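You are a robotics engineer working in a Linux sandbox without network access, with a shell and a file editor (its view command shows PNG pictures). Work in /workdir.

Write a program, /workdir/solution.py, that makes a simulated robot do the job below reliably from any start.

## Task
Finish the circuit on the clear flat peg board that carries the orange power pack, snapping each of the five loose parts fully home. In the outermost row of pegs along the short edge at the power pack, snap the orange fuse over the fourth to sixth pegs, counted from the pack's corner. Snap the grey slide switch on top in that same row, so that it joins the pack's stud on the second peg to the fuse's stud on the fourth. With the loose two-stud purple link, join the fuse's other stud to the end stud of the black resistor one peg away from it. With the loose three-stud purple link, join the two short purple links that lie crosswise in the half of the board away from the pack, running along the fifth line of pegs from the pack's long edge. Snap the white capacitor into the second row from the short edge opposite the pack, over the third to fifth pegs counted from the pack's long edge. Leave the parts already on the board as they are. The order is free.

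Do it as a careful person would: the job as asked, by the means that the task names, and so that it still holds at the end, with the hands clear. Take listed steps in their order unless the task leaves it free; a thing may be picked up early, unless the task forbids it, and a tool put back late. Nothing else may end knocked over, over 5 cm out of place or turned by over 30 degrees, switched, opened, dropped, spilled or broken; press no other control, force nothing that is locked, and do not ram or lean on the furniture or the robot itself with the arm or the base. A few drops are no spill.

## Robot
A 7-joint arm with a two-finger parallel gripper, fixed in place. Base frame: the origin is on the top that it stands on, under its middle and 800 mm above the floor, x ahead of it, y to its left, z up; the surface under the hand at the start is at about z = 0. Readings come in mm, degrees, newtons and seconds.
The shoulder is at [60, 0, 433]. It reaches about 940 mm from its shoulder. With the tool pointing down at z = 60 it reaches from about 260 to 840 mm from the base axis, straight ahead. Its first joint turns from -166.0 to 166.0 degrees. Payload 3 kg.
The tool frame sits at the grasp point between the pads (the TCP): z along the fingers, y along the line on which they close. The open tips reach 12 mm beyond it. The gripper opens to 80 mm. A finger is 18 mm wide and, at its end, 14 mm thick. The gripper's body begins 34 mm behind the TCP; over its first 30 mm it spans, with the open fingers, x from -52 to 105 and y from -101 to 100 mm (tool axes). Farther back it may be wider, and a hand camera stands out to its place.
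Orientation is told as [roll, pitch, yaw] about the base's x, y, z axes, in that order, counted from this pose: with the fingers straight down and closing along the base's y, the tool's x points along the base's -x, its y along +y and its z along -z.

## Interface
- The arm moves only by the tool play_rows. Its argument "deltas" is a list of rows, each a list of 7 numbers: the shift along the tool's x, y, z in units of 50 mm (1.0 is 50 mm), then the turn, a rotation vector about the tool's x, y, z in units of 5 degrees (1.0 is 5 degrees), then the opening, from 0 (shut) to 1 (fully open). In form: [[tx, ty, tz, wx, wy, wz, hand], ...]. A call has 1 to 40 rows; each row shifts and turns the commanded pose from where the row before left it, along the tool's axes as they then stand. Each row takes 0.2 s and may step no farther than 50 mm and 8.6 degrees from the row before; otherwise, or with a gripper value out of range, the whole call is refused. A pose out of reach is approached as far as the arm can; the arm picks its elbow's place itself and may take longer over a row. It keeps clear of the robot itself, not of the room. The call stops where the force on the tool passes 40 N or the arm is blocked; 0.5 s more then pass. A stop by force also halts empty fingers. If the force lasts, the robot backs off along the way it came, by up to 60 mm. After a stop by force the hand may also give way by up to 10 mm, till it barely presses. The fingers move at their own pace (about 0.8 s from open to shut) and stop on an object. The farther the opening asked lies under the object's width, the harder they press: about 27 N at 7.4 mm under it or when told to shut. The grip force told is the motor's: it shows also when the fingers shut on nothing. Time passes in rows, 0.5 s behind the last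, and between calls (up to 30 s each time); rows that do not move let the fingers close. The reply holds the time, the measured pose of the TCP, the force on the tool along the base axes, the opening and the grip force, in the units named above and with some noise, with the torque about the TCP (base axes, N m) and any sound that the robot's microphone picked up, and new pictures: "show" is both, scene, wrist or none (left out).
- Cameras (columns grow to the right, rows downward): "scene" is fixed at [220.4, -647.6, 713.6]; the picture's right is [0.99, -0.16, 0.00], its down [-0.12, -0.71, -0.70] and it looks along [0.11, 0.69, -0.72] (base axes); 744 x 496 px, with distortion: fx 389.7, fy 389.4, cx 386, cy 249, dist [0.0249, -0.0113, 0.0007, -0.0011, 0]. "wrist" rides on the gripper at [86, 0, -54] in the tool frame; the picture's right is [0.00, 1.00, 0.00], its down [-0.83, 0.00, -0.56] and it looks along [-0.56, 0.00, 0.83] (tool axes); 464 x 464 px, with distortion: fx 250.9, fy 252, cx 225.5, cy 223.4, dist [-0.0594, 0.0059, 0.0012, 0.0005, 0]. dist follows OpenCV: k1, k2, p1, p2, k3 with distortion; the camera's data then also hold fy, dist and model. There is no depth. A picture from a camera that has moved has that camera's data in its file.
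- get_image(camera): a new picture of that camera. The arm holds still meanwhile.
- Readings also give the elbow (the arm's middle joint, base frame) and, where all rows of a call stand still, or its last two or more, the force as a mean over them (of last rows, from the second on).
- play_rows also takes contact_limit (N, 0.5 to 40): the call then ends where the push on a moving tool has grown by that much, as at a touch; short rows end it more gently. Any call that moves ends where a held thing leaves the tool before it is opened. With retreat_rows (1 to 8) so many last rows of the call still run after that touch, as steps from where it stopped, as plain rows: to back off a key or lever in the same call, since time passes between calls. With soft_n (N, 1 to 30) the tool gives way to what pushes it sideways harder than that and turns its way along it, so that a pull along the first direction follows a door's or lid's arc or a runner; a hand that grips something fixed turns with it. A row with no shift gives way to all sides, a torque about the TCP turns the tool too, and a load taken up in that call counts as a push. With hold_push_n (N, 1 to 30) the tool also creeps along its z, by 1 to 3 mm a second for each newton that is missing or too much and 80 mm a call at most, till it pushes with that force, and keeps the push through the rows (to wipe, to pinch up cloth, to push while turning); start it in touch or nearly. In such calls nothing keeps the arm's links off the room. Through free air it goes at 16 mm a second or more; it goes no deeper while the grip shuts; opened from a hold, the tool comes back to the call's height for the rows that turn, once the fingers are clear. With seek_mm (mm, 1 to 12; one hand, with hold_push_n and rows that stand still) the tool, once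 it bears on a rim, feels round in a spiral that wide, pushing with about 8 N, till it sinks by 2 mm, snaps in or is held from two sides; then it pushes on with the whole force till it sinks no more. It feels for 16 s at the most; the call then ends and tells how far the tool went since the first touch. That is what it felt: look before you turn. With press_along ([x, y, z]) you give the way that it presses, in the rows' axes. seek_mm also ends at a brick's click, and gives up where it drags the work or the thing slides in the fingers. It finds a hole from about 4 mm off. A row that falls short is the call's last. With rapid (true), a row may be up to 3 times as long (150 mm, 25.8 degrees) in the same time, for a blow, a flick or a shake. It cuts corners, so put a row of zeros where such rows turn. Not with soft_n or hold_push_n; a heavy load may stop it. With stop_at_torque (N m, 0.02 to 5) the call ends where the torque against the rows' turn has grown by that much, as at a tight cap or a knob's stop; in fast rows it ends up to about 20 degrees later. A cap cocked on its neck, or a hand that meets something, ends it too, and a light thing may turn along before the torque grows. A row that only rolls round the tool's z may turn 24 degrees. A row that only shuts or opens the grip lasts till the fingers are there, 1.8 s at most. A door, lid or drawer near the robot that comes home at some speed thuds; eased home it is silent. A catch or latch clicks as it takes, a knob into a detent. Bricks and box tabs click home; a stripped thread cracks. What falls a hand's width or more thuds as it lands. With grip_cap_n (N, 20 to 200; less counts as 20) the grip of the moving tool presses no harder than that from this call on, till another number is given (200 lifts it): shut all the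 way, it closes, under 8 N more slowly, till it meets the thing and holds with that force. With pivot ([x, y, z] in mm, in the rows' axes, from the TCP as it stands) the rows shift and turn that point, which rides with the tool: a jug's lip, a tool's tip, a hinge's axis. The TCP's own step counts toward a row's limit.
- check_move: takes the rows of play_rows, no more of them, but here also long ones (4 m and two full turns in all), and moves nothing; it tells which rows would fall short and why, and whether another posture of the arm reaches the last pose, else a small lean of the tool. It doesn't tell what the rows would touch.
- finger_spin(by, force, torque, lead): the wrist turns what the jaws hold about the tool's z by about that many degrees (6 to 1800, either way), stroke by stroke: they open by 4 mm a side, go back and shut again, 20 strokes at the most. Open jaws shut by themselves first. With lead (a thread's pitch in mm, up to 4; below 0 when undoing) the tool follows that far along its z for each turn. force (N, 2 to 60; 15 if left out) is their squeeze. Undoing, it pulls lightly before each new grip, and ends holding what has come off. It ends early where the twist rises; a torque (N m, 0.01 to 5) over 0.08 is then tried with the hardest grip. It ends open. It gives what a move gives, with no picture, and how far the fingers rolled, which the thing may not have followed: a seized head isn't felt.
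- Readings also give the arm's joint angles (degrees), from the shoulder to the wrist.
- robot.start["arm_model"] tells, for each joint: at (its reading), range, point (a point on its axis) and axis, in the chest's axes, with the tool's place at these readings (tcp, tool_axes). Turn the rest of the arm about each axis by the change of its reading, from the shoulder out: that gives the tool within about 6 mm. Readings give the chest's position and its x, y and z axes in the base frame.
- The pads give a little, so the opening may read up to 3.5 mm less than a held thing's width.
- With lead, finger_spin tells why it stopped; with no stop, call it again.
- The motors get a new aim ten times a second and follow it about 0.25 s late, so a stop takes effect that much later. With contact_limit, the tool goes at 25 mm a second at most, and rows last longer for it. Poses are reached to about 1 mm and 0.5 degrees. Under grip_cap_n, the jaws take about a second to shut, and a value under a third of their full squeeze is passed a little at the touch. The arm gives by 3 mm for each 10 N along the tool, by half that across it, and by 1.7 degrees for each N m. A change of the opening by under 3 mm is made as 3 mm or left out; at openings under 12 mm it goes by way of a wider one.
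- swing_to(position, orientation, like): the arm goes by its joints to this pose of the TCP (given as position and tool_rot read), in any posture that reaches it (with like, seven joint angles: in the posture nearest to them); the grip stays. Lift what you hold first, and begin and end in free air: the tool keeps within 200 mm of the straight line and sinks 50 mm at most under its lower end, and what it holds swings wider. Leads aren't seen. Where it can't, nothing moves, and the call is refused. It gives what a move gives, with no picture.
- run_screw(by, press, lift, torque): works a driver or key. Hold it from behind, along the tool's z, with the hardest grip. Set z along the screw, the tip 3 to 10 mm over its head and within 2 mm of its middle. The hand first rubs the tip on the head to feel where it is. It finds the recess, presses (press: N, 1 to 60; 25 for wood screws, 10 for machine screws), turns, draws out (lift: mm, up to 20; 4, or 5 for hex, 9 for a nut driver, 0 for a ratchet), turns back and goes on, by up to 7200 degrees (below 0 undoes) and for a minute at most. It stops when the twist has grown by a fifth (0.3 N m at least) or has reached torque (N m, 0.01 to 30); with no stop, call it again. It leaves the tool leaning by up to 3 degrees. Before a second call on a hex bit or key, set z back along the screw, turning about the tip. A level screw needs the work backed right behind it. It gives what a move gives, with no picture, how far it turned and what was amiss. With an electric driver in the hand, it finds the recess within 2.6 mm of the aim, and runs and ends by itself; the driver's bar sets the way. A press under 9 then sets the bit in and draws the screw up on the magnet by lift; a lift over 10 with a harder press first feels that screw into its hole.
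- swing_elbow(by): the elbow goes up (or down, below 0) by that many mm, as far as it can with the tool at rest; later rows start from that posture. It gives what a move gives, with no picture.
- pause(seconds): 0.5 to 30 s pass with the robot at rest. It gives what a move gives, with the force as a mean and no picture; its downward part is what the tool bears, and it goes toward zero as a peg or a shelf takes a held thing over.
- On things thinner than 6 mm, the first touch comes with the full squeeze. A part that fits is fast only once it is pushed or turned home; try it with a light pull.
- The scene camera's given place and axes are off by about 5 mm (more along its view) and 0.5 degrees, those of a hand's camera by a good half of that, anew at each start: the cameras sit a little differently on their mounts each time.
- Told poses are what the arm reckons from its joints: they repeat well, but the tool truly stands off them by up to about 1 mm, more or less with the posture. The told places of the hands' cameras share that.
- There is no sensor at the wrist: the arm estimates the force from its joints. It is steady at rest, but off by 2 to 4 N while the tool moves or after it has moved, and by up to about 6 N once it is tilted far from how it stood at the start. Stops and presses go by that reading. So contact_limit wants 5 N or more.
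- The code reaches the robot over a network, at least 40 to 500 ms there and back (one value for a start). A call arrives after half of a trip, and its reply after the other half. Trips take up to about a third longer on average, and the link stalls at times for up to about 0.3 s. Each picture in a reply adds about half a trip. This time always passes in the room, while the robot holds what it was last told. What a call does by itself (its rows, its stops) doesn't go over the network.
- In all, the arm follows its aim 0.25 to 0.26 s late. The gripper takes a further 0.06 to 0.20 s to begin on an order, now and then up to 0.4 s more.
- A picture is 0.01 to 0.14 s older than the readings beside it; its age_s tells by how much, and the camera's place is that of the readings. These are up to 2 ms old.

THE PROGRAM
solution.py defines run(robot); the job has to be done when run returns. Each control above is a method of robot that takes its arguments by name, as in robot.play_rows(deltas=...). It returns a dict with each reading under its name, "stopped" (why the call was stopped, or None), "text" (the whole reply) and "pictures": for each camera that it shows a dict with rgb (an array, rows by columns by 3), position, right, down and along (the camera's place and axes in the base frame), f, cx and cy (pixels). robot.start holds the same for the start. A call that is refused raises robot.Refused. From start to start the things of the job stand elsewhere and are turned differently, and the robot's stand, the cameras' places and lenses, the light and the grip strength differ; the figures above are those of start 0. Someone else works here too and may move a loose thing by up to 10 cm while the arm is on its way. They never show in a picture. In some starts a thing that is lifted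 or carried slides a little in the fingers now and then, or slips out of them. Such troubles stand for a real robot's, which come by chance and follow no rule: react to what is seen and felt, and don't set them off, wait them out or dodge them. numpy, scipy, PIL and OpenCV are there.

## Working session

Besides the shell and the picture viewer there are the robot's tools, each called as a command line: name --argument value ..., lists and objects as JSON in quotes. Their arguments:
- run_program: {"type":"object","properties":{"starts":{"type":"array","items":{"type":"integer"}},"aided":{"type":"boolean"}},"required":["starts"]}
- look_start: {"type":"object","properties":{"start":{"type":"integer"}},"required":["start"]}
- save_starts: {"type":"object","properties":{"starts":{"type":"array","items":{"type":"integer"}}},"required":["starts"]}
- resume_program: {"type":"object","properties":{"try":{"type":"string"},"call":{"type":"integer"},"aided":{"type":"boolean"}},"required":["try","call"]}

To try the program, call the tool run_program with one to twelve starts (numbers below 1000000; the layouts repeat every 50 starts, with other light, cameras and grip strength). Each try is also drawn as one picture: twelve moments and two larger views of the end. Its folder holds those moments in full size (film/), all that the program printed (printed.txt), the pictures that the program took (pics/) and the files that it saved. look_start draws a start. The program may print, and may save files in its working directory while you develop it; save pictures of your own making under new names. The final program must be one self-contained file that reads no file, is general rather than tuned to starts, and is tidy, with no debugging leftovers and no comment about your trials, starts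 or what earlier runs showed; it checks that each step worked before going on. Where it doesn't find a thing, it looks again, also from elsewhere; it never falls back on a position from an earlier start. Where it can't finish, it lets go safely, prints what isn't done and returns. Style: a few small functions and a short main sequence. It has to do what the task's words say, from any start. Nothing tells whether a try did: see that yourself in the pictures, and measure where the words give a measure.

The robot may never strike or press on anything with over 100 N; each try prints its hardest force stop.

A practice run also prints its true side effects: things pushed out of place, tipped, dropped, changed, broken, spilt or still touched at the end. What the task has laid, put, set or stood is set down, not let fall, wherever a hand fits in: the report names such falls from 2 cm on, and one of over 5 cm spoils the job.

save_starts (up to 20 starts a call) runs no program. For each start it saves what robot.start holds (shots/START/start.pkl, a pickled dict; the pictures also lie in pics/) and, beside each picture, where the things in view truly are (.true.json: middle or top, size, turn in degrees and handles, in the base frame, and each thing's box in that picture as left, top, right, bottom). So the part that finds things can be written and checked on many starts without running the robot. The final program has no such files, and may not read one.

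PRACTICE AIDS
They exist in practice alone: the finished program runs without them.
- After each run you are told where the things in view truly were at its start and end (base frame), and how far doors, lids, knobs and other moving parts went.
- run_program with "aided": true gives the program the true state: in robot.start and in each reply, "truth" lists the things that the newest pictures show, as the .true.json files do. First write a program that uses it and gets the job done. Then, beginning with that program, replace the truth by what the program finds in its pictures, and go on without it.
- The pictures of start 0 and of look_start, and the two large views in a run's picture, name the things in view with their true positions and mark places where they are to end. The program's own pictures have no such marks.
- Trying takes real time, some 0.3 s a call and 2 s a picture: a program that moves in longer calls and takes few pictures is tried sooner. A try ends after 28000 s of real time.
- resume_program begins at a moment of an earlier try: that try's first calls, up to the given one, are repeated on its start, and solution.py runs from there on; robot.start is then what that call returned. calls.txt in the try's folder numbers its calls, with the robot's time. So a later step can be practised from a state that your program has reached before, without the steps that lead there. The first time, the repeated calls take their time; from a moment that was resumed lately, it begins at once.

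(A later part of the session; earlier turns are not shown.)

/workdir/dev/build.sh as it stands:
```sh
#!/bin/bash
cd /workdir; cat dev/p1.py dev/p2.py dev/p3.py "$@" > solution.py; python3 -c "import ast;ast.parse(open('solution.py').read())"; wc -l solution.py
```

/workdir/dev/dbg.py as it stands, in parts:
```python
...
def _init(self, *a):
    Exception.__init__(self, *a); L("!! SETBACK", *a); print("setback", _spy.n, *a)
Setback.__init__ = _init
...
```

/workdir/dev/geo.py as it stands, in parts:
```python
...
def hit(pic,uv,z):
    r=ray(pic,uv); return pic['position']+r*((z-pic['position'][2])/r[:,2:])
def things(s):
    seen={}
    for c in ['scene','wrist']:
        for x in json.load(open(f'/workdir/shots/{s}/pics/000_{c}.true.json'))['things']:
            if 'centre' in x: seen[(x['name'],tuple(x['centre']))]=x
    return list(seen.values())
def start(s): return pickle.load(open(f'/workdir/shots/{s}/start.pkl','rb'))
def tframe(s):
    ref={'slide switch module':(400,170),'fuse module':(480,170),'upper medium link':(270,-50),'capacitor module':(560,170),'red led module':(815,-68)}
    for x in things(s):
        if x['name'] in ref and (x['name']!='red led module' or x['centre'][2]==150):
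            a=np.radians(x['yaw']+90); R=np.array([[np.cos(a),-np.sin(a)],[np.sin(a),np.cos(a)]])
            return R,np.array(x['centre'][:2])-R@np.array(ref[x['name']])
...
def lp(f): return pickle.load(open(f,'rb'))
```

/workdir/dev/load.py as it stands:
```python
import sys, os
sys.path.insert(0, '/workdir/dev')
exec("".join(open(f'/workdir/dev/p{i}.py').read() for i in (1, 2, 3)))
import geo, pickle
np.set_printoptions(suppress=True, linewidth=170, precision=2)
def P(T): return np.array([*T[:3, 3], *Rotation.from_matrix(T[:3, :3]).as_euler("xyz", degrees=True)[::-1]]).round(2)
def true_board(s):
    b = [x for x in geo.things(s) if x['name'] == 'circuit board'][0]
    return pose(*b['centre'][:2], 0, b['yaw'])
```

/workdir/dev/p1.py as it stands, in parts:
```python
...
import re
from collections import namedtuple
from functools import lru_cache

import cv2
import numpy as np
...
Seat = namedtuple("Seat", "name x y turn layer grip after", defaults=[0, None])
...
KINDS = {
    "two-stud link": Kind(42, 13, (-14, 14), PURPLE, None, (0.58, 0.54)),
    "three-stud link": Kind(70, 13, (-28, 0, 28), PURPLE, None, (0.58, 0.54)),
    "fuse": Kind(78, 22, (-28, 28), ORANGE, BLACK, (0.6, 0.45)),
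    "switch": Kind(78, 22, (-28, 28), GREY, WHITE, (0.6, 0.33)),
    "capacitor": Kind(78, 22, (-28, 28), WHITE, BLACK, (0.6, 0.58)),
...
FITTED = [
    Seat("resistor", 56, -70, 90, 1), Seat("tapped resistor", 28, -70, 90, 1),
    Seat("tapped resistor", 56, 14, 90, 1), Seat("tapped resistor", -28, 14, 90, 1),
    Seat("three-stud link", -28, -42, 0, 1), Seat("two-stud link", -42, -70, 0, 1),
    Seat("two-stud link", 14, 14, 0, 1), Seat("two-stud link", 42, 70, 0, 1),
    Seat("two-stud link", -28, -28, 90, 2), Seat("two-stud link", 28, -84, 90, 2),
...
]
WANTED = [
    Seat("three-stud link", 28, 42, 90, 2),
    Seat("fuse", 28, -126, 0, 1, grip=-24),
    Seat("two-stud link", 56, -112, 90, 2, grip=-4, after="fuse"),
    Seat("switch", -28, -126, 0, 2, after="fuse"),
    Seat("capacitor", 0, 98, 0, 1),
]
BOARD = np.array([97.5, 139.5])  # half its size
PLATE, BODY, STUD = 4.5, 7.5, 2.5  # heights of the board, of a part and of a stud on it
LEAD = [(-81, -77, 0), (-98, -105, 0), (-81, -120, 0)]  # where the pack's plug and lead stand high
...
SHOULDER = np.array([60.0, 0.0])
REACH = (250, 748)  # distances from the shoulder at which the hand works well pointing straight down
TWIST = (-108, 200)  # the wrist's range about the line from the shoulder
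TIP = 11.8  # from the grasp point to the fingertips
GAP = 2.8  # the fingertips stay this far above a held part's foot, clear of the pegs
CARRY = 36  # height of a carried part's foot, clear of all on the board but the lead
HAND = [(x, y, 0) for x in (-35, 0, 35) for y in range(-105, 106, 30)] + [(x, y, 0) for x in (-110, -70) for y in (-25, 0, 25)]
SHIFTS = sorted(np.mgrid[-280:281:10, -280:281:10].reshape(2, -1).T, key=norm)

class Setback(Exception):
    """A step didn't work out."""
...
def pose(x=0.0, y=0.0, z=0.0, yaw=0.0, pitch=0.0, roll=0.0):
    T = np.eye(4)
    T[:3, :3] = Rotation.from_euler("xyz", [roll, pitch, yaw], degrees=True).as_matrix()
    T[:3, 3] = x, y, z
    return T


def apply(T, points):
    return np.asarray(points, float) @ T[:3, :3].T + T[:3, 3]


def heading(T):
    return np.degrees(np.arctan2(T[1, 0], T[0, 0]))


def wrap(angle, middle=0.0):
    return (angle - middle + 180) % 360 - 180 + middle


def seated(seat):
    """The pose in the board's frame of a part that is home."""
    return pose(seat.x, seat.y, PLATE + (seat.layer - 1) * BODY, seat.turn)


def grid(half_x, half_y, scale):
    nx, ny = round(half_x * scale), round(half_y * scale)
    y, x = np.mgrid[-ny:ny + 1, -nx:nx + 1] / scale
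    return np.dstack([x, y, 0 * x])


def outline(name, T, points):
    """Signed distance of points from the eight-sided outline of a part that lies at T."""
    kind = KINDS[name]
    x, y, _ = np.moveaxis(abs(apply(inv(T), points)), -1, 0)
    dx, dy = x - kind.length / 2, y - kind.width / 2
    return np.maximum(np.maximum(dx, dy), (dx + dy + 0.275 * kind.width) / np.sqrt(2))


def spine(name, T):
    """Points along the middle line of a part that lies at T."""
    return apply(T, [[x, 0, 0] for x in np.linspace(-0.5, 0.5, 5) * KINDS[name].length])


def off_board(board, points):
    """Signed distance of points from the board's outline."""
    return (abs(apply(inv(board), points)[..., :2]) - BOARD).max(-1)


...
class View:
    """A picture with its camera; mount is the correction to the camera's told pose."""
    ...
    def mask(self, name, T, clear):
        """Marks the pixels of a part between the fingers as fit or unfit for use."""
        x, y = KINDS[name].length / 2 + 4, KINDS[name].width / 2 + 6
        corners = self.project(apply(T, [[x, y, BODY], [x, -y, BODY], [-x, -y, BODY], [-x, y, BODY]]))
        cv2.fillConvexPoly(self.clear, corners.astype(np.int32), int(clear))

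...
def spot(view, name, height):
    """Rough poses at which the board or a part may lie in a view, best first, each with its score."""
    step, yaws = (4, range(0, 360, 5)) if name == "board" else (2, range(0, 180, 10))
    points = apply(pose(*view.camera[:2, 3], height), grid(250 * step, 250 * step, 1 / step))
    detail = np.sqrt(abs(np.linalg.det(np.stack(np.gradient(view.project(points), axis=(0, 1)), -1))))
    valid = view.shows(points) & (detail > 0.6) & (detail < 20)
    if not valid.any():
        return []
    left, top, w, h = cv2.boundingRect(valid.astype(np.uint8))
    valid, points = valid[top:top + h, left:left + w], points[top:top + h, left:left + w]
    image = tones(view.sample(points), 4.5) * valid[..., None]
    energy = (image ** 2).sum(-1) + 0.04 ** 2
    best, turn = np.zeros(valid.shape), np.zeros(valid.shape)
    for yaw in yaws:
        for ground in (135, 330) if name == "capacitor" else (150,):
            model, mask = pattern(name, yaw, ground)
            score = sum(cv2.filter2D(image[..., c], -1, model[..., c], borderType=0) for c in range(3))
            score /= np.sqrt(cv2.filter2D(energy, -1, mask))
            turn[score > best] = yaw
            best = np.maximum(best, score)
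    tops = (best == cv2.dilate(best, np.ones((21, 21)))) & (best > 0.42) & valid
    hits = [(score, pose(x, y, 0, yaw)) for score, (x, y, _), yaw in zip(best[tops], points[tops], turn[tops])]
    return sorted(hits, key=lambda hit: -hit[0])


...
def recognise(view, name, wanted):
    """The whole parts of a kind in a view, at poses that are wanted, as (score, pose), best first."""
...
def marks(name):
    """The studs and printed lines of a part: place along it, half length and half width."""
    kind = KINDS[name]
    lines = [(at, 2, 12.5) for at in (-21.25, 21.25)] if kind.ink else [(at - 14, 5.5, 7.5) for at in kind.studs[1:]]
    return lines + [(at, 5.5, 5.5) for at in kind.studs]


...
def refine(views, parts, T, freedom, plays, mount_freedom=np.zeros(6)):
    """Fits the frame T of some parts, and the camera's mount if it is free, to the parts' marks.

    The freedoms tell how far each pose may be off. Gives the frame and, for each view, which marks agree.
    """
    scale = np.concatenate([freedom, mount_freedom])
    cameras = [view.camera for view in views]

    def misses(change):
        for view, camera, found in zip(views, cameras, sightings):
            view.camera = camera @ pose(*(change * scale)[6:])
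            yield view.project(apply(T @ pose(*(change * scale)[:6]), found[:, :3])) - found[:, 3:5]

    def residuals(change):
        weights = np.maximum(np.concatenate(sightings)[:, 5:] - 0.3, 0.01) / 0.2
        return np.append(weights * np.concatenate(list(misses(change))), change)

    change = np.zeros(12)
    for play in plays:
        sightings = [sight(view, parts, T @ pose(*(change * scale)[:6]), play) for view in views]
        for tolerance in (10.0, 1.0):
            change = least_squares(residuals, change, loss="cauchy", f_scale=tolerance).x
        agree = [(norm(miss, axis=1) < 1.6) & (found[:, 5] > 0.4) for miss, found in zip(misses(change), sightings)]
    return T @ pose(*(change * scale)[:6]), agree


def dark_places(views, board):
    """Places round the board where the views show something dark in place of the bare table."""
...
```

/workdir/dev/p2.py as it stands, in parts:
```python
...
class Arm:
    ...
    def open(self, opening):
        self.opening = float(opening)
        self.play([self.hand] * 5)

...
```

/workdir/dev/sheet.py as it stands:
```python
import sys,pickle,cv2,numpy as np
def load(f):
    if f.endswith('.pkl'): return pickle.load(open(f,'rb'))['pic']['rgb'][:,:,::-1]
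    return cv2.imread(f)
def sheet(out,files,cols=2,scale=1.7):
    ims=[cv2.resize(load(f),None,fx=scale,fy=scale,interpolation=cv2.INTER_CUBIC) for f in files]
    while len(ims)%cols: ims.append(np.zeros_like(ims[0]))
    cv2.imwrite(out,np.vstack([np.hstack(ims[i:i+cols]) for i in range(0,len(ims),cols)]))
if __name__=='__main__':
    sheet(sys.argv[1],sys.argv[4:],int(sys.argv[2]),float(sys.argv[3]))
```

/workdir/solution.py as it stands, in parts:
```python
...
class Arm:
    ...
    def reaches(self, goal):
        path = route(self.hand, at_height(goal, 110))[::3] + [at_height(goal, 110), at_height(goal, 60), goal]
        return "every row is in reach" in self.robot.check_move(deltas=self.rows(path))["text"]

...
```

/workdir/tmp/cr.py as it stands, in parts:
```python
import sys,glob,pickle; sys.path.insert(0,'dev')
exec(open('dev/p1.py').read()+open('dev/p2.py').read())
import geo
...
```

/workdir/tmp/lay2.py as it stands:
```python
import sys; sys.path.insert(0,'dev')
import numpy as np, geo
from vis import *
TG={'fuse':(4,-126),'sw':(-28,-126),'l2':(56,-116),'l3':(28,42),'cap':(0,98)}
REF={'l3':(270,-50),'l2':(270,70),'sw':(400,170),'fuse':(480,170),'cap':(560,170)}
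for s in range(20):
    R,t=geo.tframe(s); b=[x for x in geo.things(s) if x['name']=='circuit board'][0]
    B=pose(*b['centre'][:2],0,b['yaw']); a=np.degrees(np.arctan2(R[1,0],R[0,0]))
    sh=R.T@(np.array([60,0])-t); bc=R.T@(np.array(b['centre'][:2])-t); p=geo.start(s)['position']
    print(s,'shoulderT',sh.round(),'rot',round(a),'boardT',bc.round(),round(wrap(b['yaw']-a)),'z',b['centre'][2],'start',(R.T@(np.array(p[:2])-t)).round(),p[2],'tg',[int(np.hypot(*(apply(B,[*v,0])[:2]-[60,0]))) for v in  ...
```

```bash
cd /workdir && python3 dev/sheet.py tmp/a.png 3 0.66 $(for s in 54 55 56 58 59 53; do echo shots/$s/pics/000_scene.png; done) && sed -i 's/for s in range(20)/for s in range(50,70)/' tmp/lay2.py && python3 tmp/lay2.py 2>&1 | cut -c1-110; sed -i 's/for s in range(50,70)/for s in range(20)/' tmp/lay2.py
```

```text
50 shoulderT [60.  0.] rot 0 boardT [ 457. -135.] -166 z 4.0 start [ 499. -254.] 240.7 tg [362, 393, 316, 421,
51 shoulderT [ -0. 290.] rot 90 boardT [ 516. -108.] 85 z 4.0 start [423. 380.] 269.8 tg [758, 774, 727, 601, 
52 shoulderT [  60. -100.] rot 0 boardT [ 608. -116.] -109 z 4.0 start [ 519. -236.] 249.6 tg [428, 440, 421, 
Traceback (most recent call last):
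  File "/workdir/tmp/lay2.py", line 7, in <module>
    R,t=geo.tframe(s); b=[x for x in geo.things(s) if x['name']=='circuit board'][0]
    ^^^
TypeError: cannot unpack non-iterable NoneType object
```

View /workdir/tmp/a.png

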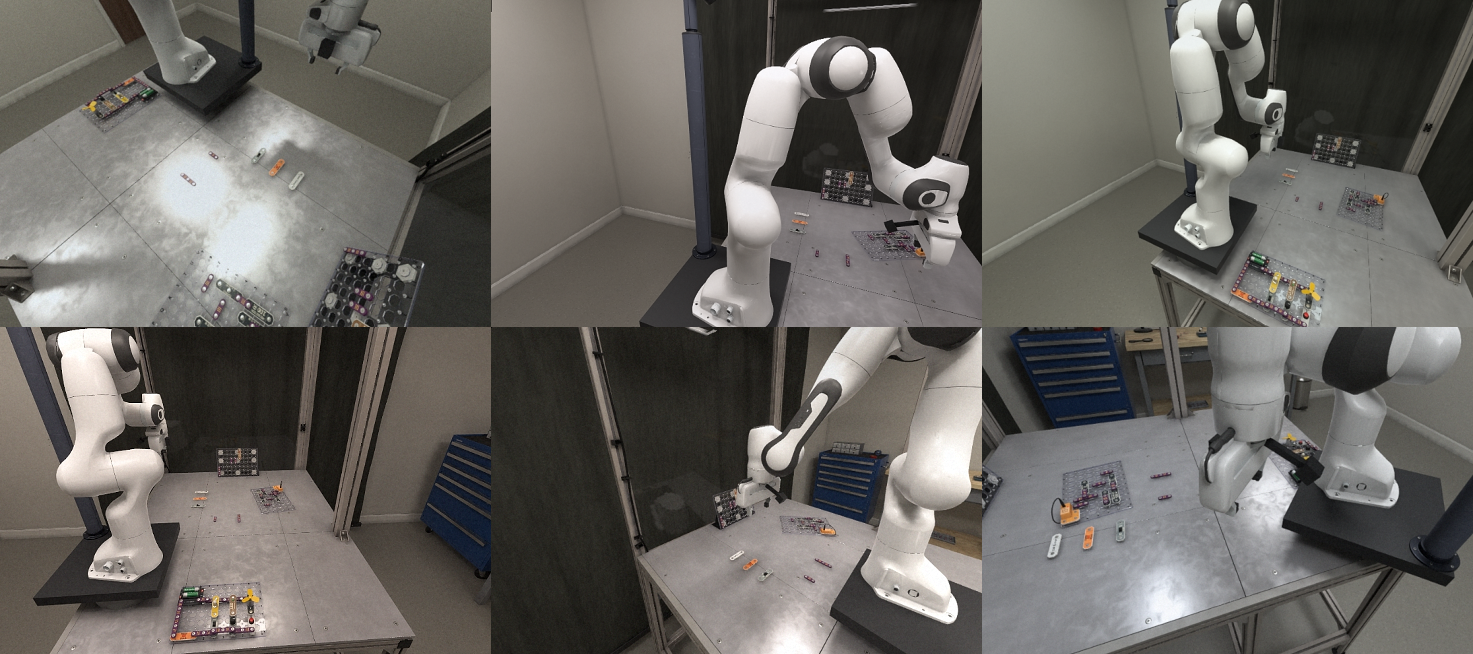

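```bash
cd /workdir && python3 - <<'EOF'
import re
s=open('dev/p1.py').read()
s=s.replace('''    points = apply(pose(*view.camera[:2, 3], height), grid(250 * step, 250 * step, 1 / step))
''','''    middle = SHOULDER if name == "board" else view.camera[:2, 3]
    points = apply(pose(*middle, height), grid(250 * step, 250 * step, 1 / step))
''').replace("(best > 0.42) & valid","(best > 0.25) & valid").replace("(detail > 0.6)","(detail > 0.4)")
open('dev/p1.py','w').write(s)
EOF
cat > tmp/t1.py <<'EOF'
exec(open('/workdir/dev/load.py').read())
for s in [*range(20), *range(50, 70)]:
    B = true_board(s % 50)
    st = geo.start(s)
    hits = spot(View(st['pictures']['scene'], on_hand=False), 'board', 12)
    print(s, [(round(float(a), 2), int(norm(T[:2, 3] - B[:2, 3]))) for a, T in hits[:4]])
EOF
time python3 tmp/t1.py
```

```text
0 [(0.59, 13), (0.37, 255), (0.28, 226), (0.28, 282)]
1 [(0.69, 4), (0.36, 250), (0.26, 809), (0.26, 166)]
2 [(0.56, 8), (0.35, 374), (0.33, 294), (0.32, 246)]
3 [(0.53, 3), (0.37, 247), (0.33, 301), (0.29, 217)]
4 [(0.67, 5), (0.33, 834), (0.31, 509), (0.3, 376)]
5 [(0.58, 5), (0.34, 506), (0.33, 318), (0.32, 679)]
6 [(0.37, 7), (0.33, 239), (0.3, 492), (0.29, 513)]
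7 [(0.59, 8), (0.36, 235), (0.32, 307), (0.32, 531)]
8 [(0.46, 1), (0.32, 514), (0.32, 690), (0.31, 317)]
9 [(0.42, 22), (0.35, 556), (0.35, 368), (0.32, 216)]
10 [(0.66, 7), (0.37, 239), (0.32, 481), (0.28, 366)]
11 [(0.63, 6), (0.31, 249), (0.31, 269), (0.28, 218)]
12 [(0.58, 1), (0.33, 280), (0.3, 207), (0.28, 856)]
13 [(0.65, 7), (0.33, 238), (0.33, 237), (0.28, 276)]
14 [(0.57, 9), (0.39, 246), (0.34, 489), (0.31, 321)]
15 [(0.6, 6), (0.32, 495), (0.27, 653), (0.27, 238)]
16 [(0.62, 18), (0.33, 249), (0.33, 323), (0.32, 273)]
17 [(0.57, 7), (0.35, 255), (0.35, 378)]
18 [(0.54, 8), (0.31, 358), (0.29, 256), (0.29, 851)]
19 [(0.56, 6), (0.34, 243), (0.33, 399), (0.33, 250)]
50 [(0.53, 21), (0.31, 266), (0.28, 296), (0.28, 245)]
51 [(0.63, 10), (0.35, 239), (0.31, 380), (0.28, 764)]
52 [(0.56, 12), (0.35, 394), (0.34, 299), (0.31, 186)]
53 [(0.52, 4), (0.32, 319), (0.31, 266), (0.3, 887)]
54 [(0.35, 513), (0.34, 5), (0.31, 850), (0.31, 379)]
55 [(0.36, 26), (0.33, 490), (0.31, 334), (0.29, 398)]
56 [(0.58, 1), (0.39, 245), (0.36, 531), (0.34, 325)]
57 [(0.54, 7), (0.33, 249), (0.28, 288), (0.25, 211)]
58 [(0.43, 51), (0.34, 516), (0.3, 344), (0.3, 302)]
59 [(0.44, 15), (0.34, 566), (0.33, 388), (0.29, 224)]
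60 [(0.65, 5), (0.3, 489), (0.27, 358), (0.26, 426)]
61 [(0.69, 2), (0.32, 537), (0.31, 240), (0.31, 682)]
62 [(0.61, 10), (0.33, 255), (0.32, 192), (0.28, 247)]
63 [(0.6, 11), (0.33, 760), (0.31, 457), (0.3, 241)]
64 [(0.52, 15), (0.38, 253), (0.33, 499), (0.28, 556)]
65 [(0.53, 2), (0.29, 500), (0.26, 218)]
66 [(0.63, 3), (0.35, 253), (0.33, 319), (0.32, 258)]
67 [(0.6, 2), (0.36, 249), (0.31, 366), (0.26, 246)]
68 [(0.55, 14), (0.37, 262), (0.32, 376), (0.29, 276)]
69 [(0.6, 4), (0.33, 270), (0.32, 238), (0.31, 246)]
real	1m24.210s
user	1m24.126s
sys	0m0.312s
```

```bash
cd /workdir && python3 - <<'EOF'
import sys; sys.path.insert(0,'dev')
import geo
for x in geo.things(0):
    print(x['name'],x['centre'],x.get('size'),x.get('yaw'))
EOF
ls runs/012_start2/film | head -20
```

```text
circuit board [457.0, -135.0, 4.0] [195.0, 279.0, 7.0] -166.0
short link [478.0, -101.0, 17.0] [13.0, 42.0, 10.0] -166.0
short link [447.0, -152.0, 10.0] [42.0, 13.0, 10.0] -166.0
tapped resistor [488.0, -142.0, 10.0] [22.0, 78.0, 10.0] -166.0
short link [396.0, -121.0, 17.0] [13.0, 42.0, 10.0] -166.0
short link [433.0, -213.0, 10.0] [42.0, 13.0, 10.0] -166.0
tapped resistor [406.0, -162.0, 10.0] [22.0, 78.0, 10.0] -166.0
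jack plug [517.0, -41.0, 35.0] [8.0, 8.0, 38.0] -166.0
lower medium link [474.0, -88.0, 10.0] [70.0, 13.0, 10.0] -166.0
short link [410.0, -60.0, 17.0] [13.0, 42.0, 10.0] -166.0
lead [524.0, -7.0, 43.0] None None
tapped resistor [413.0, -74.0, 10.0] [22.0, 78.0, 10.0] -166.0
short link [481.0, -57.0, 10.0] [42.0, 13.0, 10.0] -166.0
resistor module [386.0, -80.0, 10.0] [22.0, 78.0, 10.0] -166.0
power pack [501.0, -23.0, 16.0] [47.0, 77.0, 23.0] -166.0
upper medium link [270.0, -50.0, 5.0] [13.0, 70.0, 10.0] -90.0
00_0s.png
01_29s.png
02_86s.png
03_111s.png
04_144s.png
05_204s.png
06_252s.png
07_352s.png
08_436s.png
09_543s.png
10_754s.png
11_808s.png
```

```bash
cd /workdir && mkdir -p dev/old && cp dev/p1.py dev/p2.py dev/p3.py dev/old/ && python3 - <<'EOF'
s=open('dev/p1.py').read()
s=s.replace('''    def residuals(change):
        weights = np.maximum(np.concatenate(sightings)[:, 5:] - 0.3, 0.01) / 0.2
        return np.append(weights * np.concatenate(list(misses(change))), change)
''','''    def residuals(change, tolerance):
        weights = np.maximum(np.concatenate(sightings)[:, 5:] - 0.3, 0.01) / 0.2
        miss = np.concatenate(list(misses(change)))
        return np.append(weights * miss / (1 + (norm(miss, axis=1, keepdims=True) / tolerance) ** 2) ** 0.45, change)
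''').replace('''        for tolerance in (10.0, 1.0):
            change = least_squares(residuals, change, loss="cauchy", f_scale=tolerance).x
''','''        for tolerance in (10.0, 3.0, 1.0):
            change = least_squares(residuals, change, args=[tolerance]).x
''').replace("REACH = (250, 748)","REACH = (305, 748)").replace('''CARRY = 36 ''','''SAFE = 95  # height at which the empty hand clears all on the board
CARRY = 36 ''').replace("from collections import namedtuple","from collections import Counter, namedtuple")
s=s.replace('''def off_board(''','''def fingers(hand, opening):
    """The corners of the fingertips."""
    return apply(hand, [[x, side * (opening / 2 + y), -TIP] for x in (-9, 9) for y in (0, 14) for side in (-1, 1)])


def off_board(''')
s=s.replace('''WANTED = [
    Seat("three-stud link", 28, 42, 90, 2),
    Seat("fuse", 28, -126, 0, 1, grip=-24),
    Seat("two-stud link", 56, -112, 90, 2, grip=-4, after="fuse"),
    Seat("switch", -28, -126, 0, 2, after="fuse"),
    Seat("capacitor", 0, 98, 0, 1),
]''','''WANTED = [
    Seat("fuse", 28, -126, 0, 1, grip=-24),
    Seat("switch", -28, -126, 0, 2, after="fuse"),
    Seat("capacitor", 0, 98, 0, 1),
    Seat("two-stud link", 56, -112, 90, 2, grip=-4, after="fuse"),
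    Seat("three-stud link", 28, 42, 90, 2),
]''')
open('dev/p1.py','w').write(s)
EOF
cat > dev/p2.py <<'EOF'


# Moving

def polar(T):
    """A hand pose about the shoulder: distance, bearing, height, twist, pitch and roll."""
    x, y = T[:2, 3] - SHOULDER
    bearing = np.degrees(np.arctan2(y, x))
    roll, pitch, yaw = Rotation.from_matrix(T[:3, :3]).as_euler("xyz", degrees=True)
    return np.array([np.hypot(x, y), bearing, T[2, 3], wrap(yaw - bearing, np.mean(TWIST)), pitch, roll])


def from_polar(distance, bearing, height, twist=0.0, pitch=0.0, roll=0.0):
    return pose(*SHOULDER, yaw=bearing) @ pose(distance, 0, height, twist, pitch, roll)


def route(start, goal, step=35.0):
    """Hand poses from start to goal that curve round the robot and keep the wrist in its range."""
    first, last = polar(start), polar(goal)
    change = last - first
    length = norm([change[0], change[2], np.radians(change[1]) * max(first[0], last[0])])
    turn = abs(change[1] + change[3]) + norm(change[4:])
    count = int(max(length / step, turn / 7)) + 1
    return [from_polar(*(first + change * (i + 1) / count)) for i in range(count)]


def at_height(T, height):
    return pose(z=height - T[2, 3]) @ T


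def pressings(point, shift):
    """Hand poses that can press on a point all along a shift, leaning where it is too near or too far."""
    near, far = sorted(norm(point[:2] + part * shift - SHOULDER) for part in (0, 1))
    bearing = polar(pose(*point[:2] + shift / 2))[1]
    if far > 735:
        ways = [(175, np.interp(far, [735, 800], [0, 16]))]
    elif near < 315:
        ways = [(0, np.interp(near, [200, 315], [28, 0]))]
    else:
        ways = [(twist, 0) for twist in (0, 90, 175, -85)]
    return [pose(*point, bearing + twist, lean) @ pose(-min(lean, 8), 0, TIP) for twist, lean in ways]


class Arm:
    def __init__(self, robot):
        self.robot, self.reply = robot, robot.start
        self.opening = 80.0
        self.snapped = False

    @property
    def hand(self):
        return pose(*self.reply["position"], *self.reply["tool_rot"][::-1])

    @property
    def force(self):
        return np.array(self.reply["force"], float)

    def rows(self, path):
        tool = np.diag([-1.0, 1, -1, 1])
        steps = [tool @ inv(start) @ end @ tool for start, end in zip([self.hand] + path, path)]
        turns = [Rotation.from_matrix(step[:3, :3]).as_rotvec(degrees=True) for step in steps]
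        return [np.r_[step[:3, 3] / 50, turn / 5, self.opening / 80].tolist() for step, turn in zip(steps, turns)]

    def play(self, path, **options):
        """Runs through hand poses, listening for snaps; gives why the arm stopped early, or None."""
        rows = self.rows(path)
        for i in range(0, len(rows), 40):
            self.reply = self.robot.play_rows(deltas=rows[i:i + 40], **options)
            for sound in re.findall(r"snap|pop", "".join(re.findall(r"heard:.*", self.reply["text"]))):
                self.snapped = sound == "snap"
            if self.reply["stopped"]:
                break
        return self.reply["stopped"]

    def move(self, goal, within=3.0):
        """Goes to a pose and corrects what is left of the error."""
        ends = np.array([[-30, 0, 0], [30, 0, 0]])
        for _ in range(4):
            stopped = self.play(route(self.hand, goal) + [goal])
            if stopped:
                raise Setback(stopped)
            error = abs(apply(self.hand, ends) - apply(goal, ends)).max()
            if error < within:
                return
        if error > 5:
            raise Setback("a pose is out of reach")

    def rise(self, height=SAFE):
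        if self.hand[2, 3] < height - 3:
            self.move(at_height(self.hand, height), within=5.0)

    def travel(self, goal, height=SAFE):
        """Goes to a pose by way of a safe height."""
        self.rise(height)
        self.move(at_height(goal, max(height, goal[2, 3])), within=5.0)
        if goal[2, 3] < height:
            self.move(goal, within=2.0)

    def touch(self, goal):
        """Creeps toward a pose till the hand meets something; gives whether it has."""
        return bool(self.play(route(self.hand, goal, 1.0), contact_limit=6.5))

    def open(self, opening):
        self.opening = float(opening)
        self.play([self.hand] * 5)

    def press(self, goal):
        """Pushes straight down toward a pose, giving way sideways, till a snap or 28 N; then eases off."""
        rest, sunk = self.force, np.zeros(3)
        self.touch(goal)
        for _ in range(25):
            push = self.force - rest
            if self.snapped or push[2] > 28:
                break
            step = np.append(0.2 * push[:2], -1.5)
            sunk += step
            self.play([pose(*step) @ self.hand] * 2)
        eased = pose(*-sunk) @ self.hand
        self.play(route(self.hand, eased, 4.0) + [pose(z=15) @ eased])

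    def drag(self, start, shift, force):
        """Presses the shut fingers down at a pose and slides what lies there over the table."""
        self.rise()
        self.open(0)
        self.travel(pose(z=14) @ start)
        if not self.touch(pose(z=-5) @ start):
            raise Setback("there was nothing to slide")
        self.play([self.hand] * 5, hold_push_n=force)
        self.play([pose(*shift * part) @ self.hand for part in np.linspace(0, 1, int(norm(shift) / 5) + 2)], hold_push_n=force)
        self.rise()
EOF
cat > dev/p3.py <<'EOF'


# The job

class Bench:
    """The arm, and what it knows of the board and the loose parts."""

    def __init__(self, robot):
        self.arm = Arm(robot)
        self.start = self.arm.hand
        self.mount = np.eye(4)
        self.board = None
        self.dark = None
        self.slid = np.zeros(2)
        self.fitted = list(FITTED)
        self.loose = {}
        self.handled = set()
        self.load = self.held = None
        self.tries = Counter()

    def parts(self):
        return [(seat.name, seated(seat)) for seat in self.fitted]

    def open_seats(self):
        return [seat for seat in WANTED if seat not in self.fitted]

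    # Looking

    def look(self):
        return View(self.arm.robot.get_image(camera="wrist")["pictures"]["wrist"], self.mount)

    def look_from(self, T, height, twist):
        """A view from above a pose, or from as near to that as the arm reaches."""
        distance, bearing = polar(T)[:2]
        self.arm.travel(from_polar(np.clip(distance, 355, 730), bearing, height, twist))
        return self.look()

    def look_round(self, T, height, spread=0):
        """Views from four sides, one after the other."""
        twists = (-90, 0, 90, 180) if polar(self.arm.hand)[3] < 45 else (180, 90, 0, -90)
        return (self.look_from(T @ pose(yaw=-twist) @ pose(spread), height, twist) for twist in twists)

    def track_board(self, view):
        """Updates the board's pose from a view; gives whether the view bears it out."""
        board, (agree,) = refine([view], self.parts(), self.board, (3, 3, 0, 1, 0, 0), (4, 2))
        if agree.sum() < max(3, 0.6 * len(agree)):
            return False
        self.board = board
        return True

    def find_board(self, places):
        for place in places:
            for view in self.look_round(place, 270):
                for _, rough in spot(view, "board", 12)[:2]:
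                    board, (agree,) = refine([view], self.parts(), rough, (10, 10, 0, 5, 0, 0), (7, 3))
                    if agree.sum() >= max(12, 0.7 * len(agree)):
                        self.board = board
                        return
        raise Setback("the board isn't in sight")

    def survey(self):
        """Finds the board, calibrates the hand's camera on it, and maps what stands round it."""
        scene = View(self.arm.robot.get_image(camera="scene")["pictures"]["scene"], on_hand=False)
        self.find_board([T for _, T in spot(scene, "board", 12) if polar(T)[0] < 950][:3] + [self.start])
        high = list(self.look_round(self.board, 270))
        views = high + list(self.look_round(self.board, 140, spread=45))
        self.board, agree = refine(views, self.parts(), self.board, (5, 5, 0, 2, 0, 0), (7, 3, 2), (5, 5, 5, 0.5, 0.5, 0.5))
        if any(marks.sum() < 0.5 * len(marks) - 2 for marks in agree):
            raise Setback("the views of the board disagree")
        self.mount = inv(views[0].told) @ views[0].camera
        self.dark = cKDTree(dark_places(high, self.board)[:, :2])
        names = {seat.name for seat in WANTED}
        for view in high:
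            self.note_parts(view, names - set(self.loose))
        self.search(names)

    def is_loose(self, name, T):
        """Whether a part seen at T can be the loose one rather than one that is fitted."""
        if off_board(self.board, T[:3, 3]) > 0:
            return True
        return name in self.handled and not any(
            outline(other, self.board @ place, T[:3, 3]) < 0 and abs(np.sin(np.radians(heading(T) - heading(self.board @ place)))) < 0.3
            for other, place in self.parts())

    def note_parts(self, view, names):
        """Notes where the named parts lie in a view. Half a long link looks like a short one, so the links compete."""
        links = {name for name in KINDS if "link" in name}
        hits = [(score + 0.08 * (name == "three-stud link"), name, T)
                for name in sorted(names | (links if links & names else set()))
                for score, T in recognise(view, name, lambda T: self.is_loose(name, T))]
        for score, name, T in sorted(hits, key=lambda hit: hit[0]):
            if name in names and not any(rival > score and norm(other[:2, 3] - T[:2, 3]) < 25 for rival, _, other in hits):
                self.loose[name] = T

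    def search(self, names, first=()):
        """Looks round from above all that is known, then round the board, till the named parts are found."""
        ring = [self.board @ pose(yaw=turn) @ pose(280) for turn in range(0, 360, 45)]
        ring = [T for T in sorted(ring, key=lambda T: polar(T)[0]) if self.dark.query(T[:2, 3])[0] > 130]
        visited = []
        while names - set(self.loose):
            places = [T for T in (*first, *self.loose.values(), self.start, *ring, self.board)
                      if all(norm(T[:2, 3] - other[:2, 3]) > 90 for other in visited)]
            if not places:
                return
            visited.append(places[0])
            for view in self.look_round(places[0], 240):
                self.note_parts(view, names - set(self.loose))
                if not names - set(self.loose):
                    return

    def locate(self, name):
        """The rough pose of a loose part, freshly seen from above."""
        last = [self.loose.pop(name)] if name in self.loose else []
        if last:
            self.note_parts(self.look_from(last[0], 150, 90), {name})
        self.search({name}, last)
        if name not in self.loose:
            raise Setback(f"the {name} isn't in sight")
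        return self.loose[name]

    def track_part(self, view, name, T, freedom, plays):
        view.mask(name, T, True)
        T, (agree,) = refine([view], [(name, pose())], T, freedom, plays)
        if agree.sum() < len(marks(name)) - (2 if KINDS[name].ink else 1):
            raise Setback(f"the {name} isn't where it was expected")
        return T

    # Planning

    def has_room(self, hand, spare=0, reach=REACH):
        """Whether a hand pose is in range and clear of what stands on the table."""
        distance, _, _, twist, _, _ = polar(hand)
        return (reach[0] + spare < distance < reach[1] - spare and TWIST[0] + spare / 4 < twist < TWIST[1] - spare / 4
                and self.dark.query(apply(hand, HAND)[:, :2])[0].min() > 8 + spare)

    def over_lead(self, hand):
        return cKDTree(apply(hand, HAND)[:, :2]).query(apply(self.board, LEAD)[:, :2])[0].min() < 28

    def gap(self, name, points):
        """How far points are from the board and from the loose parts but the named one."""
        others = [outline(other, T, points).min() for other, T in self.loose.items() if other != name]
        return min([off_board(self.board, points).min()] + others)

    def side(self, seat, board, spare=0):
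        """The way round in which the hand can serve a seat, or None. At 180 the camera is away from the pack."""
        for side in (180, 0):
            if all(self.has_room(board @ seated(seat) @ pose(at, yaw=side), spare) for at in {seat.grip, 0}):
                return side

    def facing(self, name, T, grip):
        """A part's pose, taken the way round in which the hand can grip it, or None."""
        for T in sorted((T, T @ pose(yaw=180)), key=lambda T: abs(polar(T @ grip)[3] - 45)):
            hand = T @ grip
            if self.has_room(hand) and not self.over_lead(hand) and self.gap(name, fingers(hand, KINDS[name].width + 14)) > 4:
                return T

    def sweep(self, shift):
        """The board's poses along a shift."""
        return [pose(*shift * part) @ self.board for part in np.linspace(0, 1, 12)]

    def in_the_way(self, shift):
        return [name for name, T in self.loose.items()
                if min(off_board(board, spine(name, T)).min() for board in self.sweep(shift)[1:]) < 25]

    def board_can_slide(self, shift):
        rim = grid(*BOARD, 0.08).reshape(-1, 3)
        gaps = [self.dark.query(apply(board, rim)[:, :2])[0].min() for board in self.sweep(shift)]
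        return min(gaps) > min(gaps[0] - 3, 14) and self.handle(shift) is not None

    def handle(self, shift):
        """The hand pose nearest the board's middle by which it can be slid, or None."""
        for place in HANDLES:
            if all(outline(seat.name, seated(seat), place) > 18 for seat in FITTED + WANTED):
                for hand in pressings(apply(self.board, place), shift):
                    if not self.over_lead(hand) and all(self.has_room(T, reach=(230, 795)) for T in (hand, pose(*shift) @ hand)):
                        return hand

    def plan_slide(self, groups):
        """A short shift of the board, past few loose parts, that brings one of the groups of seats into reach."""
        for seats in groups:
            shifts = (shift for shift in SHIFTS
                      if all(self.side(seat, pose(*shift) @ self.board, 16) is not None for seat in seats) and self.board_can_slide(shift))
            choice = list(islice(shifts, 100))
            if choice:
                return min(choice, key=lambda shift: norm(shift) + 80 * len(self.in_the_way(shift)))
        raise Setback("the board can't be brought into reach")

    def clear_shift(self, name, T, boards=()):
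        """The shortest free shift that takes a part to bare table with room all round, clear of some board poses too."""
        least = min(self.gap(name, spine(name, T)) - 2, 22)
        for shift in SHIFTS:
            goal = pose(*shift) @ T
            points = spine(name, goal)
            if (min([self.gap(name, points)] + [off_board(board, points).min() for board in boards]) > 45
                    and any(self.has_room(hand, 30) and not self.over_lead(hand) for hand in (goal, goal @ pose(yaw=180)))
                    and self.gap(name, np.linspace(spine(name, T), points, 20)) > least):
                return shift
        raise Setback(f"there is no room for the {name}")

    # Sliding

    def slide_board(self, shift):
        before, hand = self.board, self.handle(shift)
        if hand is None:
            raise Setback("the board has no place to slide it by")
        try:
            self.arm.drag(hand, shift, 15)
        finally:
            self.find_board([self.arm.hand, before])
            self.slid += self.board[:2, 3] - before[:2, 3]

    def slide_part(self, name, T, boards=()):
        """Drags a part by an end stud to where it can be gripped."""
        shift = self.clear_shift(name, T, boards)
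        studs = apply(T, [[KINDS[name].studs[end], 0, BODY + STUD] for end in (0, -1)])
        hands = [hand for stud in sorted(studs, key=lambda stud: -stud[:2] @ shift) for hand in pressings(stud, shift)]
        self.arm.drag(min(hands, key=self.over_lead), shift, 10)
        self.loose[name] = pose(*shift) @ T

    def next_seat(self):
        """The least tried seat that can be served now; if none can, the board is slid till one can."""
        seats = sorted(self.open_seats(), key=lambda seat: self.tries[seat])
        ready = [seat for seat in seats if seat.after not in [other.name for other in seats] and self.tries[seat] < TRIES]
        if all(self.side(seat, self.board) is None for seat in ready):
            shift = self.plan_slide([seats] * bool(ready) + [[seat] for seat in ready])
            for name in self.in_the_way(shift):
                self.slide_part(name, self.locate(name), self.sweep(shift))
            self.slide_board(shift)
        for seat in ready:
            if self.side(seat, self.board) is not None:
                return seat
        raise Setback("the board didn't slide far enough")

    def return_board(self):
        """Slides the board back to where it stood."""
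        if norm(self.slid) > 15:
            self.slide_board(-self.slid)
        if norm(self.slid) > 15:
            raise Setback("the board isn't back in its place")

    # Handling

    def pick(self, name, T, grip):
        """Grips a part that lies on the table."""
        arm = self.arm
        arm.rise()
        arm.opening = KINDS[name].width + 14
        for height, by_way_of, plays in ((60, SAFE, (5, 2)), (26, 0, (2,))):
            arm.travel(at_height(T @ grip, height), by_way_of)
            T = at_height(self.track_part(self.look(), name, T, (5, 5, 0.5, 5, 0, 0), plays), 0)
        if arm.touch(T @ grip):
            raise Setback(f"the fingers met something beside the {name}")
        arm.move(T @ grip, 0.6)
        self.grasp(name, at_height(inv(grip), -arm.hand[2, 3]))

    def grasp(self, name, held):
        """Shuts the fingers on a part that is to have a given pose in the hand."""
        self.arm.open(0)
        self.handled.add(name)
        if abs(self.arm.reply["gripper_width"] + 1 - KINDS[name].width) > 3:
            self.arm.open(KINDS[name].width + 14)
            raise Setback(f"the {name} isn't in the fingers")
        self.load, self.held = name, held

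    def release(self):
        self.loose[self.load] = self.arm.hand @ self.held
        self.arm.open(KINDS[self.load].width + 4)
        self.load = None
        self.arm.move(pose(z=25) @ self.arm.hand)

    def carry(self, goal):
        """Takes the held part to above a pose, as low as the pack's lead allows."""
        hand = at_height(goal, CARRY) @ inv(self.held)
        lead = apply(self.board, LEAD)
        close = any(outline(self.load, T @ self.held, lead).min() < 30 for T in route(self.arm.hand, hand, 10))
        self.arm.travel(hand, hand[2, 3] + 40 * close)

    def place(self, seat):
        """Sets the held part on its seat, guided by the marks on the part and on the board."""
        arm, name = self.arm, seat.name
        self.carry(self.board @ seated(seat))
        for height in (7, 4):
            view = self.look()
            view.mask(name, arm.hand @ self.held, False)
            if not self.track_board(view) and height == 7:
                self.find_board([self.board])
                raise Setback("the board has moved")
            self.held = inv(arm.hand) @ self.track_part(view, name, arm.hand @ self.held, (2, 1, 0.5, 1, 1, 0), (4, 2))
            goal = self.board @ seated(seat) @ inv(self.held)
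            arm.move(pose(z=height) @ goal, 0.6)
        arm.snapped = False
        arm.touch(pose(z=-2) @ goal)
        self.release()

    def miss(self, seat):
        """How far the part at a seat lies beside it."""
        view = self.look()
        self.track_board(view)
        home = self.board @ seated(seat)
        T = self.track_part(view, seat.name, home @ pose(z=0 if self.arm.snapped else 1.3), (2, 2, 0.5, 2, 1, 0), (3, 2))
        return norm((spine(seat.name, T) - spine(seat.name, home))[:, :2], axis=1).max()

    def snap(self, seat, side):
        """Presses a seated part at its middle till it snaps; on the switch the fingers stand astride the slider."""
        arm = self.arm
        if self.miss(seat) > 2.5:
            raise Setback(f"the {seat.name} lies beside its seat")
        top = self.board @ seated(seat) @ pose(z=BODY + TIP, yaw=side)
        arm.open(13 if seat.name == "switch" else 0)
        arm.move(pose(z=20) @ top)
        for _ in range(4):
            arm.move(pose(z=8) @ top, 0.7)
            arm.press(pose(z=-3) @ top)
            if arm.snapped:
                self.fitted.append(seat)
                del self.loose[seat.name]
                return
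        raise Setback(f"the {seat.name} didn't snap home")

    def lay_aside(self):
        """Sets the held part down on the bare table."""
        now = self.arm.hand @ self.held
        T = pose(*now[:2, 3], yaw=heading(now))
        T = pose(*self.clear_shift(self.load, T)) @ T
        self.carry(T)
        self.arm.move(pose(z=14) @ T @ inv(self.held))
        self.arm.touch(pose(z=-6) @ T @ inv(self.held))
        self.release()

    def fetch(self, name, grip):
        """Picks a loose part up, after moving it if it can't be gripped where it lies."""
        for _ in range(4):
            T = self.locate(name)
            if self.facing(name, T, grip) is not None:
                return self.pick(name, self.facing(name, T, grip), grip)
            self.slide_part(name, T)
        raise Setback(f"the {name} can't be brought into reach")

    def fit_next(self):
        seat = self.next_seat()
        self.tries[seat] += 1
        side = self.side(seat, self.board)
        self.fetch(seat.name, pose(seat.grip, 0, TIP + GAP, side))
        self.place(seat)
        self.snap(seat, side)

    def free_hand(self):
        """Lays aside a part that is still held, or notes where it slipped out; then lifts the hand."""
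        if self.load and self.arm.reply["gripper_width"] > 4:
            self.lay_aside()
        elif self.load:
            self.loose[self.load], self.load = self.arm.hand, None
        self.arm.rise()

    def persist(self, step, times):
        """Tries a step till it works, each time with a free hand; gives whether it has."""
        for _ in range(times):
            try:
                self.free_hand()
                step()
                return True
            except (Setback, self.arm.robot.Refused) as setback:
                print("Setback:", setback)
        return False


def run(robot):
    bench = Bench(robot)
    if bench.persist(bench.survey, 3):
        while bench.open_seats() and bench.persist(bench.fit_next, 12):
            pass
        bench.persist(bench.return_board, 3)
    bench.persist(bench.arm.rise, 3)
    print("Not fitted:", [seat.name for seat in bench.open_seats()])
EOF
python3 - <<'EOF'
s=open('/workdir/dev/p1.py').read()
s=s.replace("from functools import lru_cache\n","from functools import lru_cache\nfrom itertools import islice\n")
s=s.replace("SHIFTS = sorted(","HANDLES = sorted(([x, y, PLATE] for x in range(-70, 71, 28) for y in range(-112, 113, 28)), key=norm)\nTRIES = 6\nSHIFTS = sorted(")
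open('/workdir/dev/p1.py','w').write(s)
s=open('/workdir/dev/dbg.py').read()
s=s.replace('''; print("setback", _spy.n, *a)''','''; print("#", _spy.n, end=" ")''')
open('/workdir/dev/dbg.py','w').write(s)
EOF
dev/build.sh dev/dbg.py
cat > tmp/t2.py <<'EOF'
exec(open('/workdir/dev/load.py').read())
import glob
# re-run the survey fit on saved views with the new loss
for run, s in (('012_start0',0),('012_start2',2),('012_start4',4),('012_start7',7),('012_start14',14)):
    fs = sorted(glob.glob(f'runs/{run}/v*.pkl'))[2:10]
    views = [View(geo.lp(f)['pic']) for f in fs]
    parts = [(seat.name, seated(seat)) for seat in FITTED]
    _, rough = spot(views[0], 'board', 12)[0]
    B, (a,) = refine(views[:1], parts, rough, (10,10,0,5,0,0), (7,3))
    B2, agree = refine(views, parts, B, (5,5,0,2,0,0), (7,3,2), (5,5,5,.5,.5,.5))
    print(run, P(true_board(s))[[0,1,3]], P(B)[[0,1,3]], f'{a.sum()}/{len(a)}', P(B2)[[0,1,3]], P(inv(views[0].told)@views[0].camera), [f'{a.sum()}/{len(a)}' for a in agree])
    print('   dark', len(dark_places(views[:4], B2)))
    pickle.dump((B2, dark_places(views[:4], B2)), open(f'tmp/dark{s}.pkl','wb'))
EOF
time python3 tmp/t2.py
```

```text
930 solution.py
012_start0 [ 457. -135. -166.] [ 452.07 -134.67 -166.33] 32/32 [ 455.82 -135.37 -167.15] [ 4.02 -1.15 -3.44  0.72 -0.28 -0.35] ['32/32', '32/32', '32/32', '32/32', '32/32', '32/32', '32/32', '32/32']
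   dark 240
012_start2 [ 608.  -16. -109.] [ 606.81  -11.55 -109.49] 32/32 [ 608.12  -16.41 -109.53] [ 1.17  0.07  6.99 -0.08 -0.04 -0.34] ['32/32', '30/32', '32/32', '32/32', '30/30', '32/32', '30/30', '32/32']
   dark 745
012_start4 [ 544.  656. -171.] [ 541.28  653.2  -171.31] 32/32 [ 543.78  655.64 -171.4 ] [ 1.45  0.38 -0.3   0.23  0.23 -0.02] ['32/32', '32/32', '32/32', '25/25', '18/18', '29/29', '17/17', '31/31']
   dark 781
012_start7 [352. -77.  65.] [350.14 -79.39  65.2 ] 32/32 [351.42 -76.43  65.21] [-0.44 -3.16 -1.34  0.01  0.14 -0.08] ['32/32', '32/32', '32/32', '32/32', '32/32', '32/32', '28/28', '32/32']
   dark 895
012_start14 [ 847.   85. -103.] [ 846.68   83.28 -102.76] 32/32 [ 847.32   83.92 -103.02] [ 1.96  1.28 -3.82  0.12 -0.34  0.1 ] ['32/32', '32/32', '32/32', '32/32', '29/29', '32/32', '28/28', '32/32']
   dark 376
real	0m29.643s
user	0m29.606s
sys	0m0.152s
```

```bash
cd /workdir && cat > tmp/t3.py <<'EOF'
exec(open('/workdir/dev/load.py').read())
ims=[]
for s in (0,2,4,7,14):
    B,D=pickle.load(open(f'tmp/dark{s}.pkl','rb')); R,t=geo.tframe(s)
    im=np.full((330,330,3),255,np.uint8)
    f=lambda p:(((np.atleast_2d(p)[:,:2]-t)@R)*[1,-1]/4+[70,140]).astype(int)
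    for p in f(D): cv2.circle(im,tuple(map(int,p)),1,(0,0,0),-1)
    cv2.polylines(im,[f(apply(B,[[x*BOARD[0],y*BOARD[1],0] for x,y in((1,1),(1,-1),(-1,-1),(-1,1))])).astype(np.int32)],True,(255,0,0))
    cv2.circle(im,tuple(map(int,f(SHOULDER)[0])),4,(0,0,255),-1)
    for x in range(-200,1001,200): cv2.line(im,(x//4+70,0),(x//4+70,6),(0,150,0))
    for y in range(-600,401,200): cv2.line(im,(0,140-y//4),(6,140-y//4),(0,150,0))
    for p in ((270,-50),(270,70),(400,170),(480,170),(560,170)): cv2.circle(im,(p[0]//4+70,140-p[1]//4),3,(255,0,255),-1)
    cv2.rectangle(im,(0,0),(329,329),(128,128,128)); ims.append(im)
cv2.imwrite('tmp/a.png',np.hstack(ims))
EOF
python3 tmp/t3.py
```

```text
(no output)
```

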